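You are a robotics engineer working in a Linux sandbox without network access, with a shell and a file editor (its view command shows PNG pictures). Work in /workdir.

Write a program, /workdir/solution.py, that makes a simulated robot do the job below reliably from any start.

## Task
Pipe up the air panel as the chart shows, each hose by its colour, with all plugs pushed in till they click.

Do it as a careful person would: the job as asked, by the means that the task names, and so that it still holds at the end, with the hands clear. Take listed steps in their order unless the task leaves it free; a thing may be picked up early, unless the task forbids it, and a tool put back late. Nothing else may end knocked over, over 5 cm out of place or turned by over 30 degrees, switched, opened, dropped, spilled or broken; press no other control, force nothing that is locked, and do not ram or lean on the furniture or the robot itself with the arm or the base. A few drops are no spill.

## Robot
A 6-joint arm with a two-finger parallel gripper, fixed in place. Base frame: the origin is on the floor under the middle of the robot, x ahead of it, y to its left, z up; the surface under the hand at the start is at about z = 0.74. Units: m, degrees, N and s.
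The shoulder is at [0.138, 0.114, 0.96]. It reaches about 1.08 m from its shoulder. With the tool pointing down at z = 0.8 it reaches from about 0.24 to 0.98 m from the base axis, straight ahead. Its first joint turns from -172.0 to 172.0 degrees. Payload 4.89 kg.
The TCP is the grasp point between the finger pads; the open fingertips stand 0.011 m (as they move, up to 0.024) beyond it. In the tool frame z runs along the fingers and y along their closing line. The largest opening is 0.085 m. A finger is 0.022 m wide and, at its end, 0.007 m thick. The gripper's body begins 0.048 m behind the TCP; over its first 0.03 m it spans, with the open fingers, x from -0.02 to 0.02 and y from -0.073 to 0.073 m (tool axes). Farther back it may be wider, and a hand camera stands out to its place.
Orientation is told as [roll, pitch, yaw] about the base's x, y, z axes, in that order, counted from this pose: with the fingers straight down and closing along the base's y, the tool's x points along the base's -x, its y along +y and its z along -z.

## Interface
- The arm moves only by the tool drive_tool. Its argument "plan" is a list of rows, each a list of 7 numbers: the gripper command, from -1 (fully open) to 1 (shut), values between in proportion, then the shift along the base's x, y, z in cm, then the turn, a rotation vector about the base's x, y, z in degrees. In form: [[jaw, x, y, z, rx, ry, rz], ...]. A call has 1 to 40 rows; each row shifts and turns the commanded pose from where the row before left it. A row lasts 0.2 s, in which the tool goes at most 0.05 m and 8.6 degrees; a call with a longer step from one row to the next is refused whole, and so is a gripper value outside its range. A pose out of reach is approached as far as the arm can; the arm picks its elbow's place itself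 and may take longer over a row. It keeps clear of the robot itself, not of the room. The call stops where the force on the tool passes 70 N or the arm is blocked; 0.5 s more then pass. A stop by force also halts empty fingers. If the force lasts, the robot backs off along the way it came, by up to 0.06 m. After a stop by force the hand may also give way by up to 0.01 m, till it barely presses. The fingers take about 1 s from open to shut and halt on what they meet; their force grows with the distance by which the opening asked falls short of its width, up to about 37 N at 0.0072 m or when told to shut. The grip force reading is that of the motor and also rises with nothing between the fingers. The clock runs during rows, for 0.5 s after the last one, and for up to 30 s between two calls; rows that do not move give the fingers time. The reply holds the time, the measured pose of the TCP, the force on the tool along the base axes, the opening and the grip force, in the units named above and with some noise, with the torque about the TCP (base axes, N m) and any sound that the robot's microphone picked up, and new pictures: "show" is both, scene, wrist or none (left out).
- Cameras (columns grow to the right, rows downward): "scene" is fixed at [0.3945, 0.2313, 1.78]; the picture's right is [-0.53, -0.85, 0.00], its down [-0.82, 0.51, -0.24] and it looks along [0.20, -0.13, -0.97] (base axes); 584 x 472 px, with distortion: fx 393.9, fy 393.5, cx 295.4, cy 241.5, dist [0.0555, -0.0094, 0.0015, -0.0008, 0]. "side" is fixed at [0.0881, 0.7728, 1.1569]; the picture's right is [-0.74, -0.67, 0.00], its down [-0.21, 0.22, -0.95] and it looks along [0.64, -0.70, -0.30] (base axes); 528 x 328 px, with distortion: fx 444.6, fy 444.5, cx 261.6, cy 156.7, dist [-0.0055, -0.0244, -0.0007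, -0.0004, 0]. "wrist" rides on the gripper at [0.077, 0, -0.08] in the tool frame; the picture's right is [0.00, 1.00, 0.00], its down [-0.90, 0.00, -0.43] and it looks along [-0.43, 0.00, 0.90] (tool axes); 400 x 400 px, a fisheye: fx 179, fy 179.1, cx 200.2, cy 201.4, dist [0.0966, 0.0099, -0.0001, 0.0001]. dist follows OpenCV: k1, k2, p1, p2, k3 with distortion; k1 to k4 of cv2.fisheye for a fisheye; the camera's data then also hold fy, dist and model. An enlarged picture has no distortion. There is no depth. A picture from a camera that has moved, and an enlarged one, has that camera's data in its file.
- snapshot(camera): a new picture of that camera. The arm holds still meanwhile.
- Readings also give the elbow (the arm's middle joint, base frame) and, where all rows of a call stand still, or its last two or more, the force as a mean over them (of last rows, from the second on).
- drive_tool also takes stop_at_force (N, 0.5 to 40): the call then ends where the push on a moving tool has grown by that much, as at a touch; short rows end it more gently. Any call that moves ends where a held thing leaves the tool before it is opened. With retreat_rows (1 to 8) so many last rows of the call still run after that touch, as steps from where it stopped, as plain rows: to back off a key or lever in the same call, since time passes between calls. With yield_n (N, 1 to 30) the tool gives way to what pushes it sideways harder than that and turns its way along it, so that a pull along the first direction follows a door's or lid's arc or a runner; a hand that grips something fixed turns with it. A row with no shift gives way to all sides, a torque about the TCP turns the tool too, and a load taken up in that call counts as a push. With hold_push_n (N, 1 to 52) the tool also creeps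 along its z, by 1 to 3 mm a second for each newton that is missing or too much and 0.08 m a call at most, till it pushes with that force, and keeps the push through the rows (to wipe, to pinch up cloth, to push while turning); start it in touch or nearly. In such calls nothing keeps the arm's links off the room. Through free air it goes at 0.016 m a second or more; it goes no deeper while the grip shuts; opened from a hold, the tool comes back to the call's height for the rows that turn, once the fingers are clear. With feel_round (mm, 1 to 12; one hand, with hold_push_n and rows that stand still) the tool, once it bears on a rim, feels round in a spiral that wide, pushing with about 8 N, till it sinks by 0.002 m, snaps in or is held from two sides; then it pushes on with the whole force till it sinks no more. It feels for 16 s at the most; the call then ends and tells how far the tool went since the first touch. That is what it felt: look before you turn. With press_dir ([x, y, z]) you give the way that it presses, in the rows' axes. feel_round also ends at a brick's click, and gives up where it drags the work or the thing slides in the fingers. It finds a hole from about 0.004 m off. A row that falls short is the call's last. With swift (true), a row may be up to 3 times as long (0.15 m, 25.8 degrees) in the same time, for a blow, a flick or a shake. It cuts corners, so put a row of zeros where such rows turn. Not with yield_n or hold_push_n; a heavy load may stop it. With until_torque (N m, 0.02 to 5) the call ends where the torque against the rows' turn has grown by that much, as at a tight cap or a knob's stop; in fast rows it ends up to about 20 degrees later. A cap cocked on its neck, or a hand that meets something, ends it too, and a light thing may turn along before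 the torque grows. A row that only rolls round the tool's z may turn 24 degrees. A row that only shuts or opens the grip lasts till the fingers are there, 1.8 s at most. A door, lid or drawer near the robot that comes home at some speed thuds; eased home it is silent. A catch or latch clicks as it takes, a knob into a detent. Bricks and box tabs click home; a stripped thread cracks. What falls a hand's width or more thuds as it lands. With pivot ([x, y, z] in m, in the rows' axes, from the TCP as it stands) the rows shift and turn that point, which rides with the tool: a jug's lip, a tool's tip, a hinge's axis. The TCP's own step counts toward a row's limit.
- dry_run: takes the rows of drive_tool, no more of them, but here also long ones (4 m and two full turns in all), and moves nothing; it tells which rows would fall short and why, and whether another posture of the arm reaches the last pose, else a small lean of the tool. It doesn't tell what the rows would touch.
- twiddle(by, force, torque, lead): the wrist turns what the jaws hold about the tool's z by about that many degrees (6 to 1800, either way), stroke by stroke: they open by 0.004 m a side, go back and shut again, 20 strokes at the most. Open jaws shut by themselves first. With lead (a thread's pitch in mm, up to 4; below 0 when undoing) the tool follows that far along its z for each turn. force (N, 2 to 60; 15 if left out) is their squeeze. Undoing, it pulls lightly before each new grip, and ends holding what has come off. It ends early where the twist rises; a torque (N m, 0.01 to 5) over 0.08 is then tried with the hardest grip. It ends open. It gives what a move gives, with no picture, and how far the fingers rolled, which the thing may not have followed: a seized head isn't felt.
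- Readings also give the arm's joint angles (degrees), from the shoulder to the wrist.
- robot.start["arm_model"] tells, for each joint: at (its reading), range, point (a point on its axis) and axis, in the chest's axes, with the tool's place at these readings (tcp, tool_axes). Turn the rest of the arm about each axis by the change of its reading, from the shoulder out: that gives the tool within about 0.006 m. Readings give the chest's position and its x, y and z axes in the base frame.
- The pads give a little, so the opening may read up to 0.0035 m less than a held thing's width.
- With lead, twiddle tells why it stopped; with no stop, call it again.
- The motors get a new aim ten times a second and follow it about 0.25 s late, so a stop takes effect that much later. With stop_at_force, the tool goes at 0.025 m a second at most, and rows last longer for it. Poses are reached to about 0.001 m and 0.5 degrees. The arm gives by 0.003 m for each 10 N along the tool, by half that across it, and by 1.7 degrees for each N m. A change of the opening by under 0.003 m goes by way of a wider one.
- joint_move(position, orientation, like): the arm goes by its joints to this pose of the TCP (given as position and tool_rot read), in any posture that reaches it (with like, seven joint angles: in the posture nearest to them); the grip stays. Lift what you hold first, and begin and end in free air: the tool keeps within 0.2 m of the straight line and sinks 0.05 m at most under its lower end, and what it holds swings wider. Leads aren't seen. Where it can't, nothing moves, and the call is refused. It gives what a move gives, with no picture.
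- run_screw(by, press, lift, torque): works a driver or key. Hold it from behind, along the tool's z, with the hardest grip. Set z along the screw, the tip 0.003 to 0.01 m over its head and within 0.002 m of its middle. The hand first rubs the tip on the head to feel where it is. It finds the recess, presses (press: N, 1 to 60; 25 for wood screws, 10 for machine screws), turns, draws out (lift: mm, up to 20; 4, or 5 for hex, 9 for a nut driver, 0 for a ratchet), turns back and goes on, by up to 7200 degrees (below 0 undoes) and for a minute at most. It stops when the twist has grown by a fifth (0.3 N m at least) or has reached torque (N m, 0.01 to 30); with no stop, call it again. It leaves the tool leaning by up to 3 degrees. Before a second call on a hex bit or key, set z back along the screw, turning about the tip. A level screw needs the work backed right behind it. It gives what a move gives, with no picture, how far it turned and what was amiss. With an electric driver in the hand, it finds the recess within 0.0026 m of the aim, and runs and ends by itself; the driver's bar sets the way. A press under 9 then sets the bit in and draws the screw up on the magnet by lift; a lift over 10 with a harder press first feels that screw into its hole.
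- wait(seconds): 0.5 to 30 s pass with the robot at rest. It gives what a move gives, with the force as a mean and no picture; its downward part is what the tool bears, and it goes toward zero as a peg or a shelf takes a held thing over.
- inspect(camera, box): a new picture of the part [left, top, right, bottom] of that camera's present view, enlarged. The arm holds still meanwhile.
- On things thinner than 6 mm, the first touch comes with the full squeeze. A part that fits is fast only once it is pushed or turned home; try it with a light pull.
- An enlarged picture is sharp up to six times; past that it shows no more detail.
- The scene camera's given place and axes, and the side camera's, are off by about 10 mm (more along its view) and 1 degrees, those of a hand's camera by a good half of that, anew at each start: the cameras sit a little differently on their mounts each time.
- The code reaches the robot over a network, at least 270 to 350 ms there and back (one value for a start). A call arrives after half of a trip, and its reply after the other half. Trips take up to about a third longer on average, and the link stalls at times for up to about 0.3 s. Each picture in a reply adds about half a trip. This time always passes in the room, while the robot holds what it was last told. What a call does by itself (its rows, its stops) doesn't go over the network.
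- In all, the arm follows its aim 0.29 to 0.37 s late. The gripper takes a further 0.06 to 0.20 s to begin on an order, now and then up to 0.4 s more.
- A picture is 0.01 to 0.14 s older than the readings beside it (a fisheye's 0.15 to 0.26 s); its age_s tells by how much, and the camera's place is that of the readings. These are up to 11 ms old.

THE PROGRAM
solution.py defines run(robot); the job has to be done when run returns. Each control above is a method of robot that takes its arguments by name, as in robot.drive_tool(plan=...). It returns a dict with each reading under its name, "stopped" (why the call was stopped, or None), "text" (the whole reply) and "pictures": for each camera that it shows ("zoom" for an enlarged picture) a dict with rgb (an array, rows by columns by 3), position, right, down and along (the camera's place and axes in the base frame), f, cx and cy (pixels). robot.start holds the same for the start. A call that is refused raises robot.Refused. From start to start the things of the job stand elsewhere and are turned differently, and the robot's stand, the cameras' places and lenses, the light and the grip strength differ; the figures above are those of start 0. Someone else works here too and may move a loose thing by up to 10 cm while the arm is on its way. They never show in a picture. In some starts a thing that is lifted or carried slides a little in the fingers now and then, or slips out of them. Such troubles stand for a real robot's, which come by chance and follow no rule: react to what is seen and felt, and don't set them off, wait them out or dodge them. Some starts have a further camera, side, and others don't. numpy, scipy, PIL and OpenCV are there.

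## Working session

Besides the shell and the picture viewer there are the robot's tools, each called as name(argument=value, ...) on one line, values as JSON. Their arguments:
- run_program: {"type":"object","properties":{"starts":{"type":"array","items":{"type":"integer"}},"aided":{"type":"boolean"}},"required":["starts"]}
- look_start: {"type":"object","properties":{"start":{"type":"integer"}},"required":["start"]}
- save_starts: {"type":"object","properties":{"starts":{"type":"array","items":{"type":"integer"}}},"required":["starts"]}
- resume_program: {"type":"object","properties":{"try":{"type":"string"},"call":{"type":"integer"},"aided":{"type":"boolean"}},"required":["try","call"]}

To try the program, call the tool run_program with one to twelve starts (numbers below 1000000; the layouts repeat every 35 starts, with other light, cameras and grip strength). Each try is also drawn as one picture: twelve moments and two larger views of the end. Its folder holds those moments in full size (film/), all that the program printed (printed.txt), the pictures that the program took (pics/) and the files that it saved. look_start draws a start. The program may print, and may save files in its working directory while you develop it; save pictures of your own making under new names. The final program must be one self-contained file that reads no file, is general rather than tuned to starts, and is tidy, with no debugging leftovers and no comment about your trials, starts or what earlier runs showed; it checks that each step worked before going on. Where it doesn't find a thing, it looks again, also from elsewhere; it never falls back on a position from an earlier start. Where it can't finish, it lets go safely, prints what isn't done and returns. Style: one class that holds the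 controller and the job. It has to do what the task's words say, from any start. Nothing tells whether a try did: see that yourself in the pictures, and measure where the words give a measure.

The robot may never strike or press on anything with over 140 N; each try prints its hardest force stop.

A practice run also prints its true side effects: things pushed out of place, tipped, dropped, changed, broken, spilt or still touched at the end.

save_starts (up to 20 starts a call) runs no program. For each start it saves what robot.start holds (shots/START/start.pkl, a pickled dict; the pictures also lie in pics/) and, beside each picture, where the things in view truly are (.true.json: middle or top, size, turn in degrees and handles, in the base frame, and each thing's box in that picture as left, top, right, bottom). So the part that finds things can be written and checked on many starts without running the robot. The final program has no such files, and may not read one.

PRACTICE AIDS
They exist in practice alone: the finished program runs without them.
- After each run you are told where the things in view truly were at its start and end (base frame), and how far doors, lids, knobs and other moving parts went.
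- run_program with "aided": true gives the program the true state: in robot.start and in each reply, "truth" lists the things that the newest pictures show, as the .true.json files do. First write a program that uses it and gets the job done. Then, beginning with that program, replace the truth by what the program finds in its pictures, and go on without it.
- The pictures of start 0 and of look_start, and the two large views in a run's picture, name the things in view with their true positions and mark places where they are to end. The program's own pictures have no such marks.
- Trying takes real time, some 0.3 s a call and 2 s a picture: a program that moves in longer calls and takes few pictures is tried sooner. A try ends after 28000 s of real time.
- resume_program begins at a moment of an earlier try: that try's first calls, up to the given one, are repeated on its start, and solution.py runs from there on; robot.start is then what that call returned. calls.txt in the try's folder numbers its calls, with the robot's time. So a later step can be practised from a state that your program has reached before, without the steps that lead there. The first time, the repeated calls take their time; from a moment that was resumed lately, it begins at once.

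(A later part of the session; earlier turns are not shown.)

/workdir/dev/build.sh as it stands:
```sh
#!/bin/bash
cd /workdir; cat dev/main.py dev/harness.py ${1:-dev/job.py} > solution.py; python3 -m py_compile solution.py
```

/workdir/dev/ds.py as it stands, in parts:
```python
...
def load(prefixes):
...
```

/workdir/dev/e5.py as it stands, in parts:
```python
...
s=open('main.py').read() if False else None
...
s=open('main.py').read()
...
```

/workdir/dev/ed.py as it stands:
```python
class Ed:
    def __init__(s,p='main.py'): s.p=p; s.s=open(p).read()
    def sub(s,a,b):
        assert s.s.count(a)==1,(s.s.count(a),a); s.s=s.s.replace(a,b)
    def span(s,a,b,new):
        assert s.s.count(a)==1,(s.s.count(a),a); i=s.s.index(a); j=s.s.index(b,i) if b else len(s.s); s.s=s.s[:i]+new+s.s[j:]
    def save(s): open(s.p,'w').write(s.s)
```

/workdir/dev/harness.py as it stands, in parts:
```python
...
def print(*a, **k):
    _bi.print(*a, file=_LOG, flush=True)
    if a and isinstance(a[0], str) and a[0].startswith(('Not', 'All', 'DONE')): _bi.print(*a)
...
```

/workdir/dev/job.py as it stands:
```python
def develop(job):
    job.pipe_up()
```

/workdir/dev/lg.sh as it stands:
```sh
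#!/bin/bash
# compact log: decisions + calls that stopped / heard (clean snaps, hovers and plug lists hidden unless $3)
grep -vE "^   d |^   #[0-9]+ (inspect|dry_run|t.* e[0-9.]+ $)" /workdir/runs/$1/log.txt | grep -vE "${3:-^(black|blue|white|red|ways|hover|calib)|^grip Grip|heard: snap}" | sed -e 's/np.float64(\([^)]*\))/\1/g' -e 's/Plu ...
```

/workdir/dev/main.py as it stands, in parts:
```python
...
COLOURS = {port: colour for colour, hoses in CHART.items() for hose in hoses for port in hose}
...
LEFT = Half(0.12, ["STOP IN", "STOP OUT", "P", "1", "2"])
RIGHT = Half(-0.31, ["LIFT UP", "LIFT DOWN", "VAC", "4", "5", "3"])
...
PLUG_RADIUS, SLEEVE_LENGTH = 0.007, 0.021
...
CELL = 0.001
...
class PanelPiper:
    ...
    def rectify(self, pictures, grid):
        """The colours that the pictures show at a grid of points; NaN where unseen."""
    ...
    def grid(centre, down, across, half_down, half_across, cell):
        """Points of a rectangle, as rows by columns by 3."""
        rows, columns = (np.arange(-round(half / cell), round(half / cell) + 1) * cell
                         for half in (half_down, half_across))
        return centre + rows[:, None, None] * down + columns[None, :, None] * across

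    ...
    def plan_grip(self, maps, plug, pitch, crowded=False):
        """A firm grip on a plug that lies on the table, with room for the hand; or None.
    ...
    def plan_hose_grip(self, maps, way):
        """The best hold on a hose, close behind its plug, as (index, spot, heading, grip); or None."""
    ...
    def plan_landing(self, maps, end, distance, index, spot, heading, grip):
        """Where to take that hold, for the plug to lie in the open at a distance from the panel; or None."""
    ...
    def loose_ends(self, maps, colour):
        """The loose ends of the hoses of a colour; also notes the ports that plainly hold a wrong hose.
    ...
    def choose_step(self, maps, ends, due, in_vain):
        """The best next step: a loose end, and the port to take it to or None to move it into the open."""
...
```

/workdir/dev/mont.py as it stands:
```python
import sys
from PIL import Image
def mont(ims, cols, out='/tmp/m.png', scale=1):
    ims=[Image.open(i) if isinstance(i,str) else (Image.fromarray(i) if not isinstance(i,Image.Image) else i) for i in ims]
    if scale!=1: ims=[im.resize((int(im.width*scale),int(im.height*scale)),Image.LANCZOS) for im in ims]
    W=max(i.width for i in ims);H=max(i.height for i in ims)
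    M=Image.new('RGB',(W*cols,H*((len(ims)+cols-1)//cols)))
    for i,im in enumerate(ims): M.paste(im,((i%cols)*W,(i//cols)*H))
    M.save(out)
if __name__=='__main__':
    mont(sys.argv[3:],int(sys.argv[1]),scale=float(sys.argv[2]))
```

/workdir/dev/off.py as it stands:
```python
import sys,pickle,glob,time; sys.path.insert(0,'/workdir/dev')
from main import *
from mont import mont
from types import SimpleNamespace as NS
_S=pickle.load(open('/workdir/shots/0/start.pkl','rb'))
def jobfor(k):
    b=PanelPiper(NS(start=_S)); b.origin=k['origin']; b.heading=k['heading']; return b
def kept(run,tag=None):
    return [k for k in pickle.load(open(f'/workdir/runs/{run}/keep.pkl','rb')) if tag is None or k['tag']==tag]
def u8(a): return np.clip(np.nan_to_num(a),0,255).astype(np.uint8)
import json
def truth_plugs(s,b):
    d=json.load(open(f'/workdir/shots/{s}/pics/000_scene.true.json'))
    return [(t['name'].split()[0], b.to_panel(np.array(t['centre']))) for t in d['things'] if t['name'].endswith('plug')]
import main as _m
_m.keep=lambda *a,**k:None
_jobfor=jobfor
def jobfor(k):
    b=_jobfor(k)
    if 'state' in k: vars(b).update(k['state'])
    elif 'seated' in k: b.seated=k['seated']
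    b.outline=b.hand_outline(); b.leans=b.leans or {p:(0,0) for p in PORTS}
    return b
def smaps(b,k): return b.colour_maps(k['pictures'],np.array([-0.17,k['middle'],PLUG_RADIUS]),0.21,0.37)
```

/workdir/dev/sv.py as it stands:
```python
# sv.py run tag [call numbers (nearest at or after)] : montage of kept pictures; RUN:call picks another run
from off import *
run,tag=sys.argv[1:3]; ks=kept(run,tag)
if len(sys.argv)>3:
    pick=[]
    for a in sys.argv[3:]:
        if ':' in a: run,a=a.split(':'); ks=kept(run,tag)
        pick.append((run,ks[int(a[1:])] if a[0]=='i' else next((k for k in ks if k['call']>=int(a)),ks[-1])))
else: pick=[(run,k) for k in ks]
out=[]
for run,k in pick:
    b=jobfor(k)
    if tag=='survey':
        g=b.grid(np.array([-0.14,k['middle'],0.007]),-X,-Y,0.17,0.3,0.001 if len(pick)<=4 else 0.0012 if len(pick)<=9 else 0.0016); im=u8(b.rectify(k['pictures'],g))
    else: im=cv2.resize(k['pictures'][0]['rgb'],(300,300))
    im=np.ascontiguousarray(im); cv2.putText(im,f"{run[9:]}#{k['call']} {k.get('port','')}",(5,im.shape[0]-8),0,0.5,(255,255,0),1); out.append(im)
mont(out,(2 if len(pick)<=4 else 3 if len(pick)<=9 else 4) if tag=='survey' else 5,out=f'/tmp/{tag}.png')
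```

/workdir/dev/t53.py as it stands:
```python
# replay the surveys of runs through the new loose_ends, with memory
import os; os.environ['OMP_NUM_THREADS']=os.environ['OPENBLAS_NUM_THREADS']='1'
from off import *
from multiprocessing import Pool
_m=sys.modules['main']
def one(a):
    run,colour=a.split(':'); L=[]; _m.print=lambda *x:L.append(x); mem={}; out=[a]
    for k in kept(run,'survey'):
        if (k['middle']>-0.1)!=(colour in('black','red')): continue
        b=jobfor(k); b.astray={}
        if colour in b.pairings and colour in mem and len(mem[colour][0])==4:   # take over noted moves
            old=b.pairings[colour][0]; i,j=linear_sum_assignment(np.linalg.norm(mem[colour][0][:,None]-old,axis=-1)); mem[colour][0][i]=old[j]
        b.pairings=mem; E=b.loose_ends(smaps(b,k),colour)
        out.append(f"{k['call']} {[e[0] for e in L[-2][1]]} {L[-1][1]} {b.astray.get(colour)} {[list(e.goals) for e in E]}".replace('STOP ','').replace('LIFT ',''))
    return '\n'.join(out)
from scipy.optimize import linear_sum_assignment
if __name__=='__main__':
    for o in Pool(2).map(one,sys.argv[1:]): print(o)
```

```bash
cd /workdir/dev; python3 sv.py 025_start128 survey 60 133 157 177 205 229 277 344 355 427 455 469 503 577 615 625| tail -3; ./lg.sh 025_start128 170 '^(calib|white|red|black|hover)|^grip Grip|heard: snap|^ways \[\(0, \[1, 0\]' | sed -n 8,75p
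```

```text
ways [(0, [2, 3, 0, 1]), (34, [3, 2, 1, 0]), (76, [1, 0, 3, 2])] 2
blue [([-0.074, -0.366], 58, np.float32(1.06)), ([-0.235, -0.363], 114, np.float32(1.05)), ([-0.189, -0.336], 112, np.float32(1.04)), ([-0.114, -0.339], 62, np.float32(1.
ways [(0, [3, 2, 1, 0]), (9, [2, 3, 0, 1]), (21, [1, 0, 3, 2])] 3
--> 'blue', ([-0.189, -0.336]), 112.0 snp.float32(1.041)) LIFT DOWN
grip None
tug 2 [-0.178 -0.362  0.   ] -69 (0, 0) -> [-0.148 -0.362] plug to [-0.159 -0.336] 0.067
blue [([-0.233, -0.358], 122, np.float32(1.06)), ([-0.071, -0.368], 72, np.float32(1.05)), ([-0.155, -0.334], 104, np.float32(1.02)), ([-0.096, -0.34], 72, np.float32(1.0
ways [(0, [2, 3, 0, 1]), (10, [3, 2, 1, 0]), (24, [1, 0, 3, 2])] 3
--> 'blue', ([-0.155, -0.334]), 104.0 snp.float32(1.023)) LIFT DOWN
blue [('LIFT DOWN', 0, 1.0), ([-0.085, -0.384], 80, np.float32(1.06)), ([-0.222, -0.38], 106, np.float32(1.03)), ([-0.072, -0.393], 70, np.float32(0.99))]
ways [(0, [2, 3, 0, 1]), (2, [3, 2, 1, 0]), (9, [1, 0, 3, 2])] 3
--> 'white', ([-0.202, -0.105]), 98.0 snp.float32(0.859)) VAC
blue [('LIFT DOWN', 0, 1.0), ([-0.084, -0.384], 82, np.float32(1.05)), ([-0.221, -0.38], 108, np.float32(1.03)), ([-0.072, -0.393], 70, np.float32(0.99))]
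ways [(1, [2, 3, 0, 1]), (2, [3, 2, 1, 0]), (8, [1, 0, 3, 2])] 3
--> 'white', ([-0.202, -0.155]), 112.0 snp.float32(0.993)) 4
blue [('LIFT DOWN', 0, 1.0), ([-0.084, -0.383], 82, np.float32(1.05)), ([-0.222, -0.38], 106, np.float32(1.03)), ([-0.072, -0.393], 70, np.float32(0.99))]
ways [(1, [2, 3, 0, 1]), (2, [3, 2, 1, 0]), (7, [1, 0, 3, 2])] 3
--> 'blue', ([-0.084, -0.383]), 82.0 snp.float32(1.045)) None
tug 10 [-0.093 -0.445  0.   ] 82 (0, 0) -> [-0.173 -0.455] plug to [-0.159 -0.396] 0.062
blue [('LIFT DOWN', 0, 1.0), ([-0.171, -0.396], 108, np.float32(0.98)), ([-0.223, -0.386], 90, np.float32(0.97)), ([-0.152, -0.403], 90, np.float32(0.96))]
ways [(1, [2, 3, 0, 1]), (2, [3, 2, 1, 0]), (8, [1, 0, 3, 2])] 3
--> 'blue', ([-0.171, -0.396]), 108.0 snp.float32(0.980)) None
tug 9 [-0.155 -0.453  0.   ] -81 (0, 0) -> [-0.175 -0.493] plug to [-0.189 -0.436] 0.061
blue [('LIFT DOWN', 0, 1.0), ([-0.221, -0.432], 100, np.float32(0.88)), ([-0.16, -0.491], -70, np.float32(0.68)), ([-0.244, -0.418], 511, 0.0)]
ways [(1, [2, 3, 0, 1]), (16, [3, 2, 1, 0]), (18, [1, 0, 3, 2])] 3
--> 'blue', ([-0.221, -0.432]), 100.0 snp.float32(0.883)) LIFT UP
clutter 0.03
   #162 t429.2 n17 p[0.617, -0.054, 0.778] F[-0.1, 0.5, 1.6] o0.021 ["stopped in row 16: force
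blue [('LIFT DOWN', 0, 1.0), ([-0.221, -0.432], 100, np.float32(0.89)), ([-0.176, -0.447], 108, np.float32(0.8)), ([-0.172, -0.47], -72, np.float32(0.7))]
ways [(1, [3, 2, 1, 0]), (3, [2, 3, 0, 1]), (17, [1, 0, 3, 2])] 3
--> 'blue', ([-0.221, -0.432]), 100.0 snp.float32(0.892)) LIFT UP
clutter 0.03
   #172 t455.2 n17 p[0.616, -0.054, 0.777] F[-0.3, -0.6, 2.2] o0.021 ["stopped in row 15: force
blue [('LIFT DOWN', 0, 1.0), ([-0.22, -0.429], 100, np.float32(0.99)), ([-0.175, -0.443], 104, np.float32(0.91)), ([-0.173, -0.466], -44, np.float32(0.74))]
ways [(4, [2, 3, 0, 1]), (8, [3, 2, 1, 0]), (16, [1, 0, 3, 2])] 3
--> 'blue', ([-0.22 , -0.429]), 100.0 snp.float32(0.990)) LIFT UP
tug 2 [-0.215 -0.46   0.   ] -80 (0, 0) -> [-0.235 -0.49 ] plug to [-0.24  -0.459] 0.066
blue [('LIFT DOWN', 0, 1.0), ([-0.193, -0.444], 132, np.float32(1.06)), ([-0.242, -0.459], 98, np.float32(1.0)), ([-0.175, -0.443], 104, np.float32(0.94))]
ways [(5, [3, 2, 1, 0]), (9, [1, 0, 3, 2]), (14, [2, 3, 0, 1])] 3
--> 'blue', ([-0.242, -0.459]), 98.0 snp.float32(0.998)) LIFT UP
blue [('LIFT DOWN', 0, 1.0), ('LIFT UP', 0, 1.0), ([-0.169, -0.38], 114, np.float32(1.04)), ([-0.151, -0.384], 84, np.float32(0.99))]
ways [(4, [2, 3, 0, 1]), (4, [3, 2, 1, 0]), (15, [1, 0, 3, 2])] 2
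--> 'blue', ([-0.169, -0.38 ]), 114.0 snp.float32(1.044)) None
tug 4 [-0.156 -0.415  0.   ] -86 (0, 0) -> [-0.186 -0.415] plug to [-0.199 -0.38 ] 0.067
blue [('LIFT DOWN', 0, 1.0), ('LIFT UP', 0, 1.0), ([-0.193, -0.371], 116, np.float32(1.02)), ([-0.177, -0.374], 86, np.float32(0.9))]
ways [(9, [3, 2, 1, 0]), (10, [2, 3, 0, 1]), (14, [1, 0, 3, 2])] 2
--> 'blue', ([-0.193, -0.371]), 116.0 snp.float32(1.016)) None
tug 14 [-0.167 -0.442  0.   ] -75 (0, 0) -> [-0.177 -0.482] plug to [-0.199 -0.41 ] 0.065
   #222 t588.0 n17 p[0.669, -0.067, 0.766] F[0.0, 0.3, 2.1] o0.011 ["stopped in row 17: force
blue [('LIFT DOWN', 0, 1.0), ('LIFT UP', 0, 1.0), ([-0.196, -0.407], 116, np.float32(0.91)), ([-0.179, -0.408], 90, np.float32(0.81))]
ways [(8, [3, 2, 1, 0]), (10, [2, 3, 0, 1]), (17, [1, 0, 3, 2])] 2
--> 'blue', ([-0.196, -0.407]), 116.0 snp.float32(0.907)) None
tug 8 [-0.17  -0.456  0.   ] -61 (0, 0) -> [-0.18  -0.496] plug to [-0.205 -0.447] 0.066
blue [('LIFT DOWN', 0, 1.0), ('LIFT UP', 0, 1.0), ([-0.213, -0.451], 134, np.float32(1.02)), ([-0.196, -0.446], 108, np.float32(0.87))]
ways [(9, [3, 2, 1, 0]), (12, [2, 3, 0, 1]), (15, [1, 0, 3, 2])] 2
--> 'blue', ([-0.196, -0.446]), 108.0 snp.float32(0.865)) None
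tug 2 [-0.186 -0.474  0.   ] -50 (0, 0) -> [-0.156 -0.474] plug to [-0.166 -0.446] 0.067
blue [('LIFT DOWN', 0, 1.0), ('LIFT UP', 0, 1.0), ([-0.19, -0.458], 156, np.float32(1.06)), ([-0.175, -0.449], 132, np.float32(0.82))]
ways [(11, [3, 2, 1, 0]), (13, [2, 3, 0, 1]), (14, [1, 0, 3, 2])] 2
--> 'blue', ([-0.19 , -0.458]), 156.0 snp.float32(1.056)) None
tug 5 [-0.152 -0.478  0.   ] -39 (0, 0) -> [-0.152 -0.508] plug to [-0.19  -0.488] 0.067
   #258 t682.0 n17 p[0.685, -0.105, 0.766] F[0.5, 0.0, 2.1] o0.011 ["stopped in row 17: force
blue [('LIFT DOWN', 0, 1.0), ('LIFT UP', 0, 1.0), ([-0.186, -0.488], 160, np.float32(1.06)), ([-0.173, -0.478], 140, np.float32(0.81))]
ways [(12, [1, 0, 3, 2]), (22, [3, 2, 1, 0]), (22, [2, 3, 0, 1])] 2
--> 'blue', ([-0.186, -0.488]), 160.0 snp.float32(1.059)) None
tug 6 [-0.143 -0.506  0.   ] -29 (0, 0) -> [-0.143 -0.536] plug to [-0.186 -0.518] 0.067
   #272 t721.5 n19 p[0.693, -0.161, 0.767] F[-0.2, 0.4, 1.0] o0.005 ["stopped in row 19: force
blue [('LIFT DOWN', 0, 1.0), ('LIFT UP', 0, 1.0), ([-0.187, -0.515], -186, np.float32(1.05)), ([-0.174, -0.502], 154, np.float32(0.87))]
```

View /tmp/survey.png

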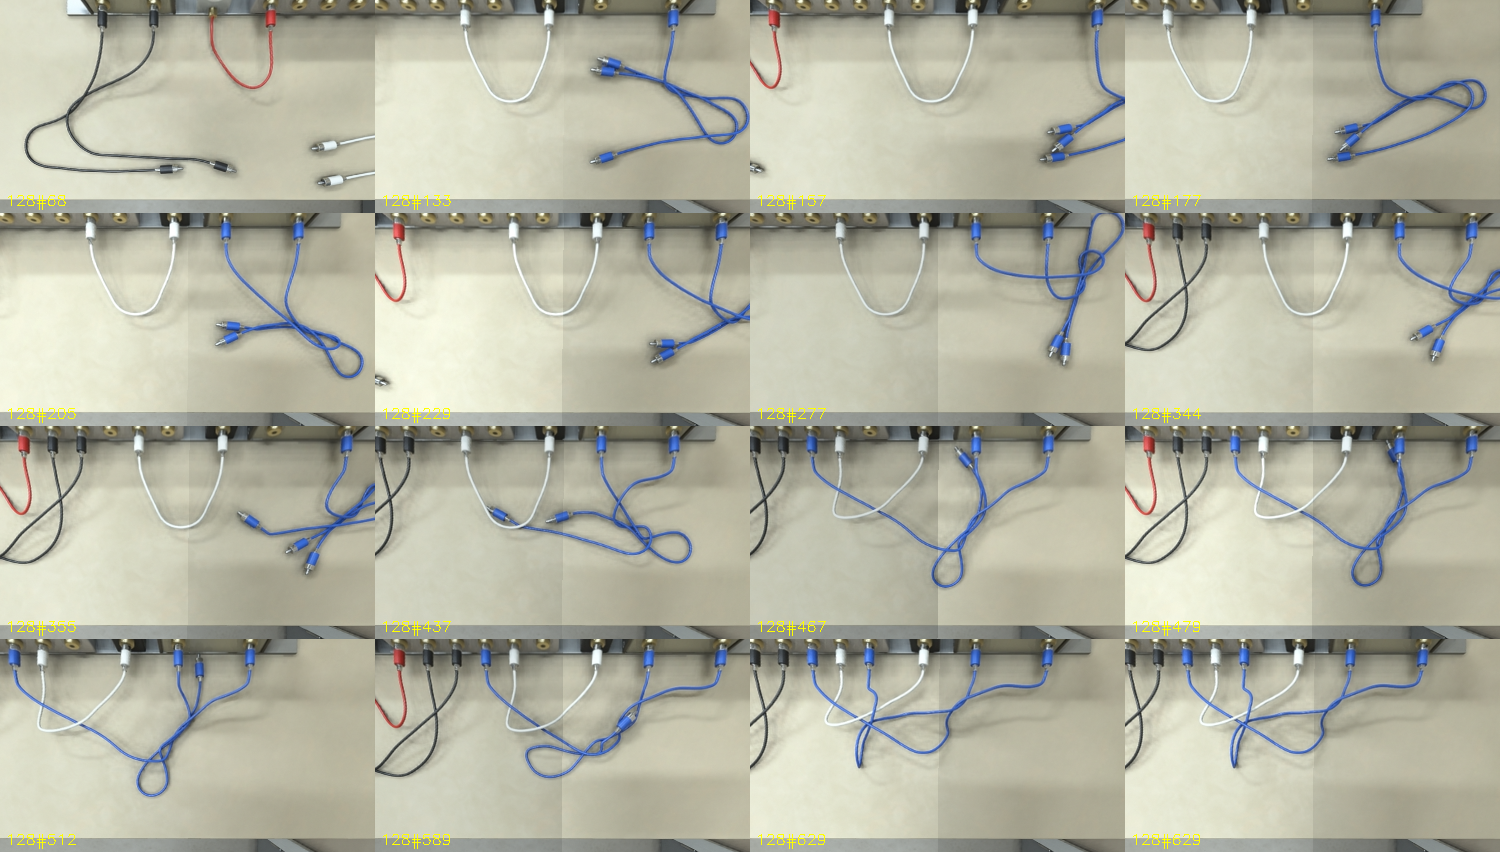

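```bash
cd /workdir/dev; python3 - <<'E'
import json,glob,numpy as np,re
for d in sorted(glob.glob('/workdir/shots/*'),key=lambda s:int(s.split('/')[-1])):
    try: t=json.load(open(d+'/pics/000_scene.true.json'))['things']
    except Exception as e: continue
    o=[]
    for c in('black','blue'):
        m=[np.array(x['centre'][:2]) for x in t if x['name']==c+' air hose']
        if len(m)==2: o.append(round(np.linalg.norm(m[0]-m[1])*1000))
    print(d.split('/')[-1],o,end='; ')
print()
t=json.load(open('/workdir/shots/23/pics/000_scene.true.json'))['things']
print([(x['name'],np.round(x['centre'],3).tolist()) for x in t if 'blue' in x['name']])
for d in sorted(glob.glob('/workdir/runs/025*')):
    L=open(d+'/log.txt').read().split('\n'); o={}
    for a,b in zip(L,L[1:]):
        if a.startswith(('blue','black')) and b.startswith('ways'): o.setdefault(a.split()[0],[]).append([int(v) for v in re.findall(r'\((\d+), \[',b)][:2])
    print(d[-3:],{c:[y-x for x,y in v] for c,v in o.items()} if '128' not in d else '')
E
```

```text
0 [73, 143]; 1 [89, 208]; 2 [101, 171]; 3 [131, 151]; 4 [184, 123]; 5 [101, 103]; 6 [145, 129]; 7 [184, 162]; 8 [105, 210]; 9 [173, 67]; 10 [185, 85]; 11 [125, 152]; 12 [102, 142]; 13 [217, 128]; 14 [120, 230]; 15 [99, 100]; 16 [186, 90]; 17 [129, 159]; 18 [158, 261]; 19 [65, 129]; 20 [81, 97]; 21 [50, 189]; 22 [113, 132]; 23 [78, 7]; 24 [137, 108]; 25 [100, 189]; 26 [110, 220]; 27 [107, 210]; 28 [139, 184]; 29 [60, 154]; 30 [157, 111]; 31 [132, 137]; 32 [204, 136]; 33 [155, 126]; 34 [111, 98]; 35 [73, 143]; 36 [90, 208]; 37 [101, 171]; 38 [130, 151]; 39 [183, 123]; 
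[('blue air hose', [0.685, -0.089, 0.744]), ('blue hose plug', [0.599, 0.017, 0.747]), ('blue hose plug', [0.645, 0.045, 0.747]), ('blue air hose', [0.678, -0.09, 0.744]), ('blue hose plug', [0.725, 0.042, 0.747]), ('blue hose plug', [0.765, 0.015, 0.747])]
117 {'black': [39, 46, 27, 26, 24, 20, 17], 'blue': [75, 62, 65, 66, 61, 38, 77, 60, 60]}
118 {'black': [44, 55, 47, 36, 34, 32, 30, 29, 27, 21], 'blue': [59, 71, 73, 76, 76, 76, 59, 60]}
119 {'black': [61, 45, 55, 60, 25, 30, 34, 37, 48, 57, 55], 'blue': [79, 52, 66, 74, 75, 76, 73, 60, 62]}
120 {'black': [47, 37, 42, 46, 49, 53, 50, 47], 'blue': [33, 36, 39, 42, 45, 32, 75, 76, 60, 61]}
121 {'black': [56, 67, 50, 49, 47, 47, 70, 56], 'blue': [42, 30, 33, 36, 38, 29, 27, 30, 32]}
122 {'black': [37, 33, 37, 40, 42, 45, 55, 51], 'blue': [62, 64, 13, 25, 50, 59, 69, 69, 68, 68]}
123 {'black': [71, 64, 72, 33, 39, 44, 48, 54, 66, 56], 'blue': [77, 71, 65, 71, 63, 31, 76, 60, 60]}
124 {'black': [12, 53, 57, 60, 62, 43, 40], 'blue': [73, 75, 76, 32, 35, 34, 36, 36, 48, 50, 52, 53]}
125 {'black': [15, 13, 18, 28, 33, 37, 57, 53], 'blue': [41, 41, 40, 47, 75, 76, 76, 75, 60, 60]}
126 {'black': [12, 15, 39, 43, 48, 51, 54, 65, 56], 'blue': [75, 30, 31, 55, 76, 76, 75, 75, 59, 58]}
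127 {'black': [44, 34, 31, 37, 42, 47, 29, 28], 'blue': [45, 48, 35, 39, 44, 53, 62, 61, 60]}
128 
```

```bash
cd /workdir/dev; python3 - <<'E'
from ed import Ed
e=Ed()
e.sub('''        if end.anchor is not None:
            slack''','''        if not end.goals:
            # Hoses that run side by side are told apart by their lengths once one is drawn along.
            bunch = end.way.points[min(index + 20, len(end.way.points) - 1)]
            merit += 0.3 * np.minimum(np.linalg.norm(goals - bunch, axis=1) - np.linalg.norm(spot[:2] - bunch), 0.09)
        if end.anchor is not None:
            slack''')
e.sub('''                steps.append((clearing + 12, end, None))
''','''                hold = self.plan_hose_grip(maps, end.way)
                steps.append((clearing + 12 + (0.15 * hold[0] if hold else 9), end, None))
''')
e.sub('''    def loose_ends(self, maps, colour):''','''    def loose_ends(self, maps, colour, margin):''')
e.sub('''        The goals of each end are the ports that it may surely go to, and whether its hose would then loop.
''','''        The goals of each end are the ports that it may go to by all pairings within the margin of doubt,
        and whether its hose would then loop.
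''')
e.sub("if doubt < least + 8))","if doubt <= least + margin))")
e.sub('''            ends = [end for colour in sorted(colours) for end in self.loose_ends(maps, colour)]
''','''            margin = 8 if in_vain < 4 else 0
            ends = [end for colour in sorted(colours) for end in self.loose_ends(maps, colour, margin)]
''')
e.save()
E
sed -i 's/b.loose_ends(smaps(b,k),colour)/b.loose_ends(smaps(b,k),colour,8)/' t53.py
cat > t56.py <<'E'
# t56.py RUN:call ... : what step would be chosen, drawn
from off import *
_m=sys.modules['main']; _m.print=lambda *a:print(*a) if a[0] in('tug','ways') else None
out=[]
for a in sys.argv[1:]:
    run,c=a.split(':'); k=next(k for k in kept(run,'survey') if k['call']>=int(c)); b=jobfor(k); m=smaps(b,k)
    half=LEFT if k['middle']>-0.1 else RIGHT
    cols={COLOURS[p] for p in half.ports if p not in b.seated}
    ends=[e for c in sorted(cols) for e in b.loose_ends(m,c,8)]
    end,port=b.choose_step(m,ends,half.ports,0); print(a,end and end.plug.centre.round(3),port)
    g=b.grid(np.array([-0.17,k['middle'],PLUG_RADIUS]),X,Y,0.21,0.37,CELL); im=np.ascontiguousarray(u8(b.rectify(k['pictures'],g)))
    px=lambda p:tuple(((p[:2]-m['corner'])/CELL).astype(int)[::-1].tolist())
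    if end:
        cv2.circle(im,px(end.plug.centre),5,(0,255,0),1)
        h=b.plan_hose_grip(m,end.way); goal=h and b.plan_landing(m,end,0.09 if port else 0.16,*h)
        if goal is not None and not (port and b.plan_grip(m,end.plug,0)): cv2.arrowedLine(im,px(h[1]),px(goal),(255,0,0),1)
    out.append(im[80:400,70:570][::-1,::-1])
mont(out,3,out='/tmp/a.png')
E
python3 t56.py 025_start128:133 025_start128:145 025_start128:205 025_start128:229 025_start128:277 025_start128:322
```

```text
ways [(1, [2, 3, 0, 1]), (2, [3, 2, 1, 0]), (7, [1, 0, 3, 2])] 3
025_start128:133 [-0.222 -0.38   0.007] None
tug 2 [-0.213 -0.41   0.   ] -71 (0, 0) -> [-0.223 -0.32 ] plug to [-0.232 -0.29 ] 0.088
ways [(1, [2, 3, 0, 1]), (2, [3, 2, 1, 0]), (8, [1, 0, 3, 2])] 3
025_start128:145 [-0.223 -0.386  0.007] None
tug 2 [-0.224 -0.413  0.   ] 86 (0, 0) -> [-0.224 -0.323] plug to [-0.223 -0.296] 0.088
ways [(4, [2, 3, 0, 1]), (4, [3, 2, 1, 0]), (15, [1, 0, 3, 2])] 2
025_start128:205 [-0.151 -0.384  0.007] None
tug 3 [-0.151 -0.438  0.   ] 89 (0, 0) -> [-0.231 -0.358] plug to [-0.229 -0.307] 0.085
ways [(8, [3, 2, 1, 0]), (10, [2, 3, 0, 1]), (17, [1, 0, 3, 2])] 2
025_start128:229 [-0.179 -0.408  0.007] None
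tug 2 [-0.178 -0.435  0.   ] -81 (0, 0) -> [-0.218 -0.355] plug to [-0.219 -0.328] 0.088
ways [(11, [1, 0, 3, 2]), (25, [3, 2, 1, 0]), (26, [2, 3, 0, 1])] 2
025_start128:277 [-0.187 -0.515  0.007] None
tug 6 [-0.14 -0.52  0.  ] -9 (0, 0) -> [-0.19 -0.43] plug to [-0.237 -0.425] 0.086
ways [(10, [1, 0, 3, 2]), (28, [3, 2, 1, 0]), (29, [2, 3, 0, 1])] 2
025_start128:322 [-0.176 -0.497  0.007] None
tug 8 [-0.126 -0.522  0.   ] -22 (0, 0) -> [-0.156 -0.422] plug to [-0.204 -0.401] 0.086
```

View /tmp/a.png

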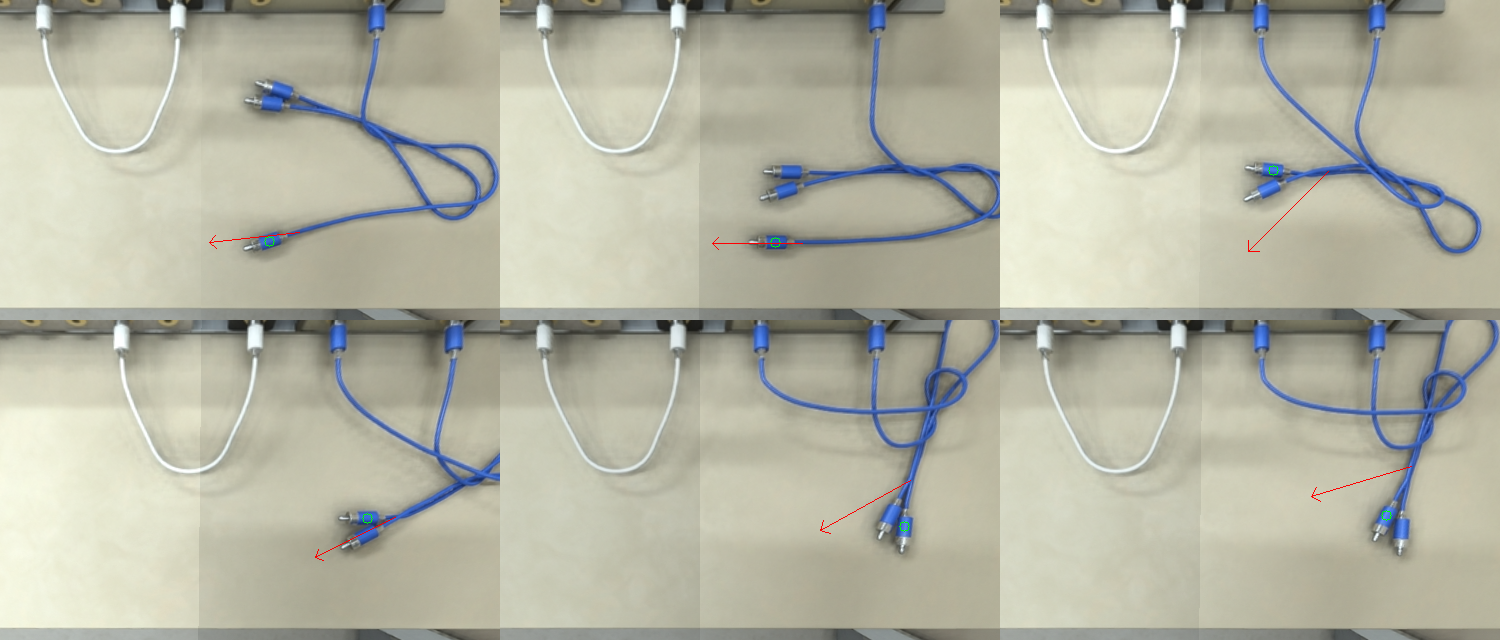

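```bash
cd /workdir/dev; ./build.sh
```

```text
(no output)
```

run_program(starts=[128,58,93,163,198,233])

```text
start 128: the program ran to its end; ended at 572 s after 217 calls; force stops 0; side effects: none; picture: runs/026_start128/film.png
truly, at the start (base frame, m): black air hose middle [0.718, 0.627, 0.742]; black hose plug middle [0.611, 0.54, 0.747], turned -32.0 degrees; black hose plug middle [0.654, 0.505, 0.747], turned -29.0 degrees; black air hose middle [0.685, 0.556, 0.745]; black hose plug middle [0.635, 0.429, 0.747], turned -3.0 degrees; black hose plug middle [0.69, 0.42, 0.747], turned -6.0 degrees; blue air hose middle [0.685, -0.089, 0.744]; blue hose plug middle [0.599, 0.017, 0.747], turned 24.0 degrees; blue hose plug middle [0.645, 0.045, 0.747], turned 23.0 degrees; white air hose middle [0.62, 0.19, 0.743]; white hose plug middle [0.578, 0.266, 0.747], turned -42.0 degrees; white hose plug middle [0.633, 0.276, 0.747], turned -108.0 degrees; blue air hose middle [0.678, -0.089, 0.744]; blue hose plug middle [0.725, 0.043, 0.747], turned 126.0 degrees; blue hose plug middle [0.765, 0.015, 0.747], turned 147.0 degrees; red air hose middle [0.763, 0.378, 0.746]
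truly, at the end (base frame, m): black air hose middle [0.72, 0.458, 0.76]; black hose plug middle [0.824, 0.291, 0.779], turned 128.0 degrees; black hose plug middle [0.824, 0.62, 0.78], turned -93.0 degrees; black air hose middle [0.707, 0.442, 0.755]; black hose plug middle [0.824, 0.333, 0.78], turned -98.0 degrees; black hose plug middle [0.824, 0.545, 0.78], turned -92.0 degrees; blue air hose middle [0.723, 0.077, 0.764]; blue hose plug middle [0.824, 0.249, 0.78], turned -97.0 degrees; blue hose plug middle [0.824, -0.095, 0.78], turned -93.0 degrees; white air hose middle [0.746, 0.145, 0.767]; white hose plug middle [0.824, 0.207, 0.78], turned 87.0 degrees; white hose plug middle [0.824, 0.085, 0.78], turned -91.0 degrees; blue air hose middle [0.694, 0.087, 0.757]; blue hose plug middle [0.824, 0.165, 0.78], turned 97.0 degrees; blue hose plug middle [0.824, 0.01, 0.78], turned 77.0 degrees; red air hose middle [0.768, 0.412, 0.759]
All hoses are plugged in.

start 58: the program ran to its end; ended at 874 s after 331 calls; force stops 0; side effects: none; picture: runs/026_start58/film.png
truly, at the start (base frame, m): black air hose middle [0.718, 0.627, 0.742]; black hose plug middle [0.611, 0.54, 0.747], turned -32.0 degrees; black hose plug middle [0.654, 0.504, 0.747], turned -29.0 degrees; black air hose middle [0.685, 0.556, 0.745]; black hose plug middle [0.635, 0.429, 0.747], turned -3.0 degrees; black hose plug middle [0.69, 0.419, 0.747], turned -6.0 degrees; blue air hose middle [0.685, -0.089, 0.744]; blue hose plug middle [0.599, 0.017, 0.747], turned 24.0 degrees; blue hose plug middle [0.645, 0.045, 0.747], turned 23.0 degrees; white air hose middle [0.62, 0.189, 0.743]; white hose plug middle [0.578, 0.266, 0.747], turned -42.0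 degrees; white hose plug middle [0.633, 0.276, 0.747], turned -108.0 degrees; blue air hose middle [0.678, -0.09, 0.744]; blue hose plug middle [0.725, 0.042, 0.747], turned 126.0 degrees; blue hose plug middle [0.765, 0.015, 0.747], turned 147.0 degrees; red air hose middle [0.763, 0.378, 0.746]
truly, at the end (base frame, m): black air hose middle [0.72, 0.457, 0.761]; black hose plug middle [0.824, 0.291, 0.78], turned 88.0 degrees; black hose plug middle [0.824, 0.62, 0.78], turned -90.0 degrees; black air hose middle [0.706, 0.441, 0.756]; black hose plug middle [0.824, 0.333, 0.78], turned -86.0 degrees; black hose plug middle [0.824, 0.545, 0.78], turned -91.0 degrees; blue air hose middle [0.727, 0.078, 0.757]; blue hose plug middle [0.824, 0.249, 0.78], turned -89.0 degrees; blue hose plug middle [0.823, -0.095, 0.779], turned -127.0 degrees; white air hose middle [0.746, 0.145, 0.769]; white hose plug middle [0.824, 0.207, 0.78], turned 89.0 degrees; white hose plug middle [0.824, 0.085, 0.78], turned -81.0 degrees; blue air hose middle [0.706, 0.089, 0.764]; blue hose plug middle [0.824, 0.165, 0.78], turned -92.0 degrees; blue hose plug middle [0.824, 0.01, 0.78], turned -75.0 degrees; red air hose middle [0.768, 0.412, 0.759]
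All hoses are plugged in.

start 93: the program ran to its end; ended at 660 s after 241 calls; force stops 0; side effects: none; picture: runs/026_start93/film.png
truly, at the start (base frame, m): black air hose middle [0.718, 0.627, 0.742]; black hose plug middle [0.611, 0.54, 0.747], turned -32.0 degrees; black hose plug middle [0.654, 0.504, 0.747], turned -29.0 degrees; black air hose middle [0.685, 0.556, 0.745]; black hose plug middle [0.635, 0.429, 0.747], turned -3.0 degrees; black hose plug middle [0.69, 0.419, 0.747], turned -6.0 degrees; blue air hose middle [0.685, -0.089, 0.744]; blue hose plug middle [0.599, 0.017, 0.747], turned 24.0 degrees; blue hose plug middle [0.645, 0.045, 0.747], turned 23.0 degrees; white air hose middle [0.62, 0.189, 0.743]; white hose plug middle [0.578, 0.266, 0.747], turned -42.0 degrees; white hose plug middle [0.633, 0.276, 0.747], turned -108.0 degrees; blue air hose middle [0.678, -0.09, 0.744]; blue hose plug middle [0.725, 0.042, 0.747], turned 126.0 degrees; blue hose plug middle [0.765, 0.015, 0.747], turned 147.0 degrees; red air hose middle [0.763, 0.378, 0.746]
truly, at the end (base frame, m): black air hose middle [0.72, 0.457, 0.76]; black hose plug middle [0.824, 0.291, 0.78], turned 115.0 degrees; black hose plug middle [0.824, 0.62, 0.779], turned -94.0 degrees; black air hose middle [0.707, 0.442, 0.755]; black hose plug middle [0.824, 0.333, 0.78], turned -96.0 degrees; black hose plug middle [0.824, 0.545, 0.78], turned -94.0 degrees; blue air hose middle [0.726, 0.078, 0.762]; blue hose plug middle [0.824, 0.249, 0.78], turned 91.0 degrees; blue hose plug middle [0.824, -0.095, 0.78], turned -96.0 degrees; white air hose middle [0.746, 0.145, 0.766]; white hose plug middle [0.824, 0.207, 0.78], turned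 90.0 degrees; white hose plug middle [0.824, 0.085, 0.78], turned -91.0 degrees; blue air hose middle [0.706, 0.084, 0.758]; blue hose plug middle [0.824, 0.01, 0.78], turned 110.0 degrees; blue hose plug middle [0.824, 0.165, 0.78], turned 89.0 degrees; red air hose middle [0.768, 0.412, 0.759]
All hoses are plugged in.

start 163: the program ran to its end; ended at 704 s after 265 calls; force stops 0; side effects: none; picture: runs/026_start163/film.png
truly, at the start (base frame, m): black air hose middle [0.718, 0.627, 0.742]; black hose plug middle [0.611, 0.54, 0.747], turned -32.0 degrees; black hose plug middle [0.654, 0.504, 0.747], turned -29.0 degrees; black air hose middle [0.685, 0.556, 0.745]; black hose plug middle [0.635, 0.429, 0.747], turned -3.0 degrees; black hose plug middle [0.69, 0.419, 0.747], turned -6.0 degrees; blue air hose middle [0.685, -0.089, 0.744]; blue hose plug middle [0.599, 0.017, 0.747], turned 24.0 degrees; blue hose plug middle [0.645, 0.045, 0.747], turned 23.0 degrees; white air hose middle [0.62, 0.189, 0.743]; white hose plug middle [0.578, 0.266, 0.747], turned -42.0 degrees; white hose plug middle [0.633, 0.276, 0.747], turned -108.0 degrees; blue air hose middle [0.678, -0.09, 0.744]; blue hose plug middle [0.725, 0.042, 0.747], turned 126.0 degrees; blue hose plug middle [0.765, 0.015, 0.747], turned 147.0 degrees; red air hose middle [0.763, 0.378, 0.746]
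truly, at the end (base frame, m): black air hose middle [0.72, 0.456, 0.762]; black hose plug middle [0.824, 0.291, 0.78], turned 90.0 degrees; black hose plug middle [0.824, 0.62, 0.78], turned -90.0 degrees; black air hose middle [0.705, 0.436, 0.756]; black hose plug middle [0.824, 0.333, 0.78], turned -89.0 degrees; black hose plug middle [0.824, 0.545, 0.78], turned -92.0 degrees; blue air hose middle [0.723, 0.076, 0.764]; blue hose plug middle [0.824, 0.249, 0.781], turned 75.0 degrees; blue hose plug middle [0.824, -0.095, 0.78], turned 104.0 degrees; white air hose middle [0.746, 0.145, 0.767]; white hose plug middle [0.824, 0.207, 0.78], turned 82.0 degrees; white hose plug middle [0.824, 0.085, 0.78], turned 96.0 degrees; blue air hose middle [0.694, 0.086, 0.757]; blue hose plug middle [0.824, 0.165, 0.78], turned -84.0 degrees; blue hose plug middle [0.824, 0.01, 0.78], turned 92.0 degrees; red air hose middle [0.768, 0.412, 0.758]
All hoses are plugged in.

start 198: the program ran to its end; ended at 645 s after 233 calls; force stops 0; side effects: none; picture: runs/026_start198/film.png
truly, at the start (base frame, m): black air hose middle [0.718, 0.627, 0.742]; black hose plug middle [0.611, 0.54, 0.747], turned -32.0 degrees; black hose plug middle [0.654, 0.504, 0.747], turned -29.0 degrees; black air hose middle [0.685, 0.556, 0.745]; black hose plug middle [0.635, 0.429, 0.747], turned -3.0 degrees; black hose plug middle [0.69, 0.419, 0.747], turned -6.0 degrees; blue air hose middle [0.685, -0.089, 0.744]; blue hose plug middle [0.599, 0.017, 0.747], turned 24.0 degrees; blue hose plug middle [0.645, 0.045, 0.747], turned 23.0 degrees; white air hose middle [0.62, 0.189, 0.743]; white hose plug middle [0.578, 0.266, 0.747], turned -42.0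 degrees; white hose plug middle [0.633, 0.276, 0.747], turned -108.0 degrees; blue air hose middle [0.678, -0.09, 0.744]; blue hose plug middle [0.725, 0.042, 0.747], turned 126.0 degrees; blue hose plug middle [0.765, 0.015, 0.747], turned 147.0 degrees; red air hose middle [0.763, 0.378, 0.746]
truly, at the end (base frame, m): black air hose middle [0.72, 0.456, 0.761]; black hose plug middle [0.824, 0.291, 0.78], turned -98.0 degrees; black hose plug middle [0.824, 0.62, 0.78], turned -91.0 degrees; black air hose middle [0.706, 0.439, 0.756]; black hose plug middle [0.824, 0.333, 0.78], turned -86.0 degrees; black hose plug middle [0.824, 0.545, 0.78], turned -92.0 degrees; blue air hose middle [0.723, 0.077, 0.765]; blue hose plug middle [0.824, 0.249, 0.78], turned -78.0 degrees; blue hose plug middle [0.824, -0.095, 0.78], turned -93.0 degrees; white air hose middle [0.746, 0.145, 0.767]; white hose plug middle [0.824, 0.207, 0.78], turned 88.0 degrees; white hose plug middle [0.824, 0.085, 0.78], turned -92.0 degrees; blue air hose middle [0.694, 0.086, 0.757]; blue hose plug middle [0.824, 0.165, 0.78], turned -98.0 degrees; blue hose plug middle [0.824, 0.01, 0.78], turned 93.0 degrees; red air hose middle [0.768, 0.412, 0.759]
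All hoses are plugged in.

start 233: the program ran to its end; ended at 647 s after 233 calls; force stops 0; side effects: none; picture: runs/026_start233/film.png
truly, at the start (base frame, m): black air hose middle [0.718, 0.627, 0.742]; black hose plug middle [0.611, 0.54, 0.747], turned -32.0 degrees; black hose plug middle [0.654, 0.504, 0.747], turned -29.0 degrees; black air hose middle [0.685, 0.556, 0.745]; black hose plug middle [0.635, 0.429, 0.747], turned -3.0 degrees; black hose plug middle [0.69, 0.419, 0.747], turned -6.0 degrees; blue air hose middle [0.685, -0.089, 0.744]; blue hose plug middle [0.599, 0.017, 0.747], turned 24.0 degrees; blue hose plug middle [0.645, 0.045, 0.747], turned 23.0 degrees; white air hose middle [0.62, 0.189, 0.743]; white hose plug middle [0.578, 0.266, 0.747], turned -42.0 degrees; white hose plug middle [0.633, 0.276, 0.747], turned -108.0 degrees; blue air hose middle [0.678, -0.09, 0.744]; blue hose plug middle [0.725, 0.042, 0.747], turned 126.0 degrees; blue hose plug middle [0.765, 0.015, 0.747], turned 147.0 degrees; red air hose middle [0.763, 0.378, 0.746]
truly, at the end (base frame, m): black air hose middle [0.72, 0.457, 0.761]; black hose plug middle [0.824, 0.291, 0.78], turned 103.0 degrees; black hose plug middle [0.824, 0.62, 0.78], turned -90.0 degrees; black air hose middle [0.707, 0.441, 0.756]; black hose plug middle [0.824, 0.333, 0.78], turned -84.0 degrees; black hose plug middle [0.824, 0.545, 0.78], turned -91.0 degrees; blue air hose middle [0.726, 0.079, 0.762]; blue hose plug middle [0.824, 0.249, 0.78], turned 68.0 degrees; blue hose plug middle [0.824, -0.095, 0.78], turned 77.0 degrees; white air hose middle [0.746, 0.145, 0.768]; white hose plug middle [0.824, 0.207, 0.78], turned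 90.0 degrees; white hose plug middle [0.824, 0.085, 0.78], turned -95.0 degrees; blue air hose middle [0.695, 0.088, 0.755]; blue hose plug middle [0.824, 0.165, 0.78], turned -91.0 degrees; blue hose plug middle [0.824, 0.01, 0.78], turned -163.0 degrees; red air hose middle [0.768, 0.412, 0.759]
All hoses are plugged in.
```

```bash
cd /workdir/dev; python3 an.py 026; python3 sv.py 026_start58 survey 70 100 130 150 170 190 210 230 250 270 300 320| tail -3
```

```text
026_start128 |IN|OUT|P|UP|DOWN|VAC|4|5|(blue) tug2@151|3|1|2
026_start163 |IN|OUT|P|UP tug2@73|UP clutter_0.05@87|DOWN|5 tug2@119|VAC|4 stop@158|5|3 tug5@184|3 stop@207|1|(black) tug24@234|2
026_start198 |IN|OUT|P|UP tug2@73|UP|DOWN|VAC|4|5|3 tug2@167|3|1|2
026_start233 |IN|OUT|P|UP|DOWN tug2@89|DOWN|5|VAC|4|3 tug2@167 stop@172|3|1|2
026_start58 |IN|OUT|P|UP tug2@73|DOWN|UP tug12@103 stop@108|VAC|UP tug73@129 stop@134|UP clutter_0.39@143 stop@146|UP clutter_0.76@153 stop@156|4|UP tug25@179 stop@184 seat_gap_LIFT_DOWN_0.98_0.002@191 stop@196|UP clutter_0.44@203 stop@212 stop@215|5 tug12@225|5 clutter_0.31@239 stop@248 stop@251 stop@254 put_back@255|5|3|1|2
026_start93 |IN|OUT|P|DOWN|VAC|4|(blue) tug2@119|(blue) tug2@131|(blue) tug2@143|UP clutter_0.16@157|5|3|1|2
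```

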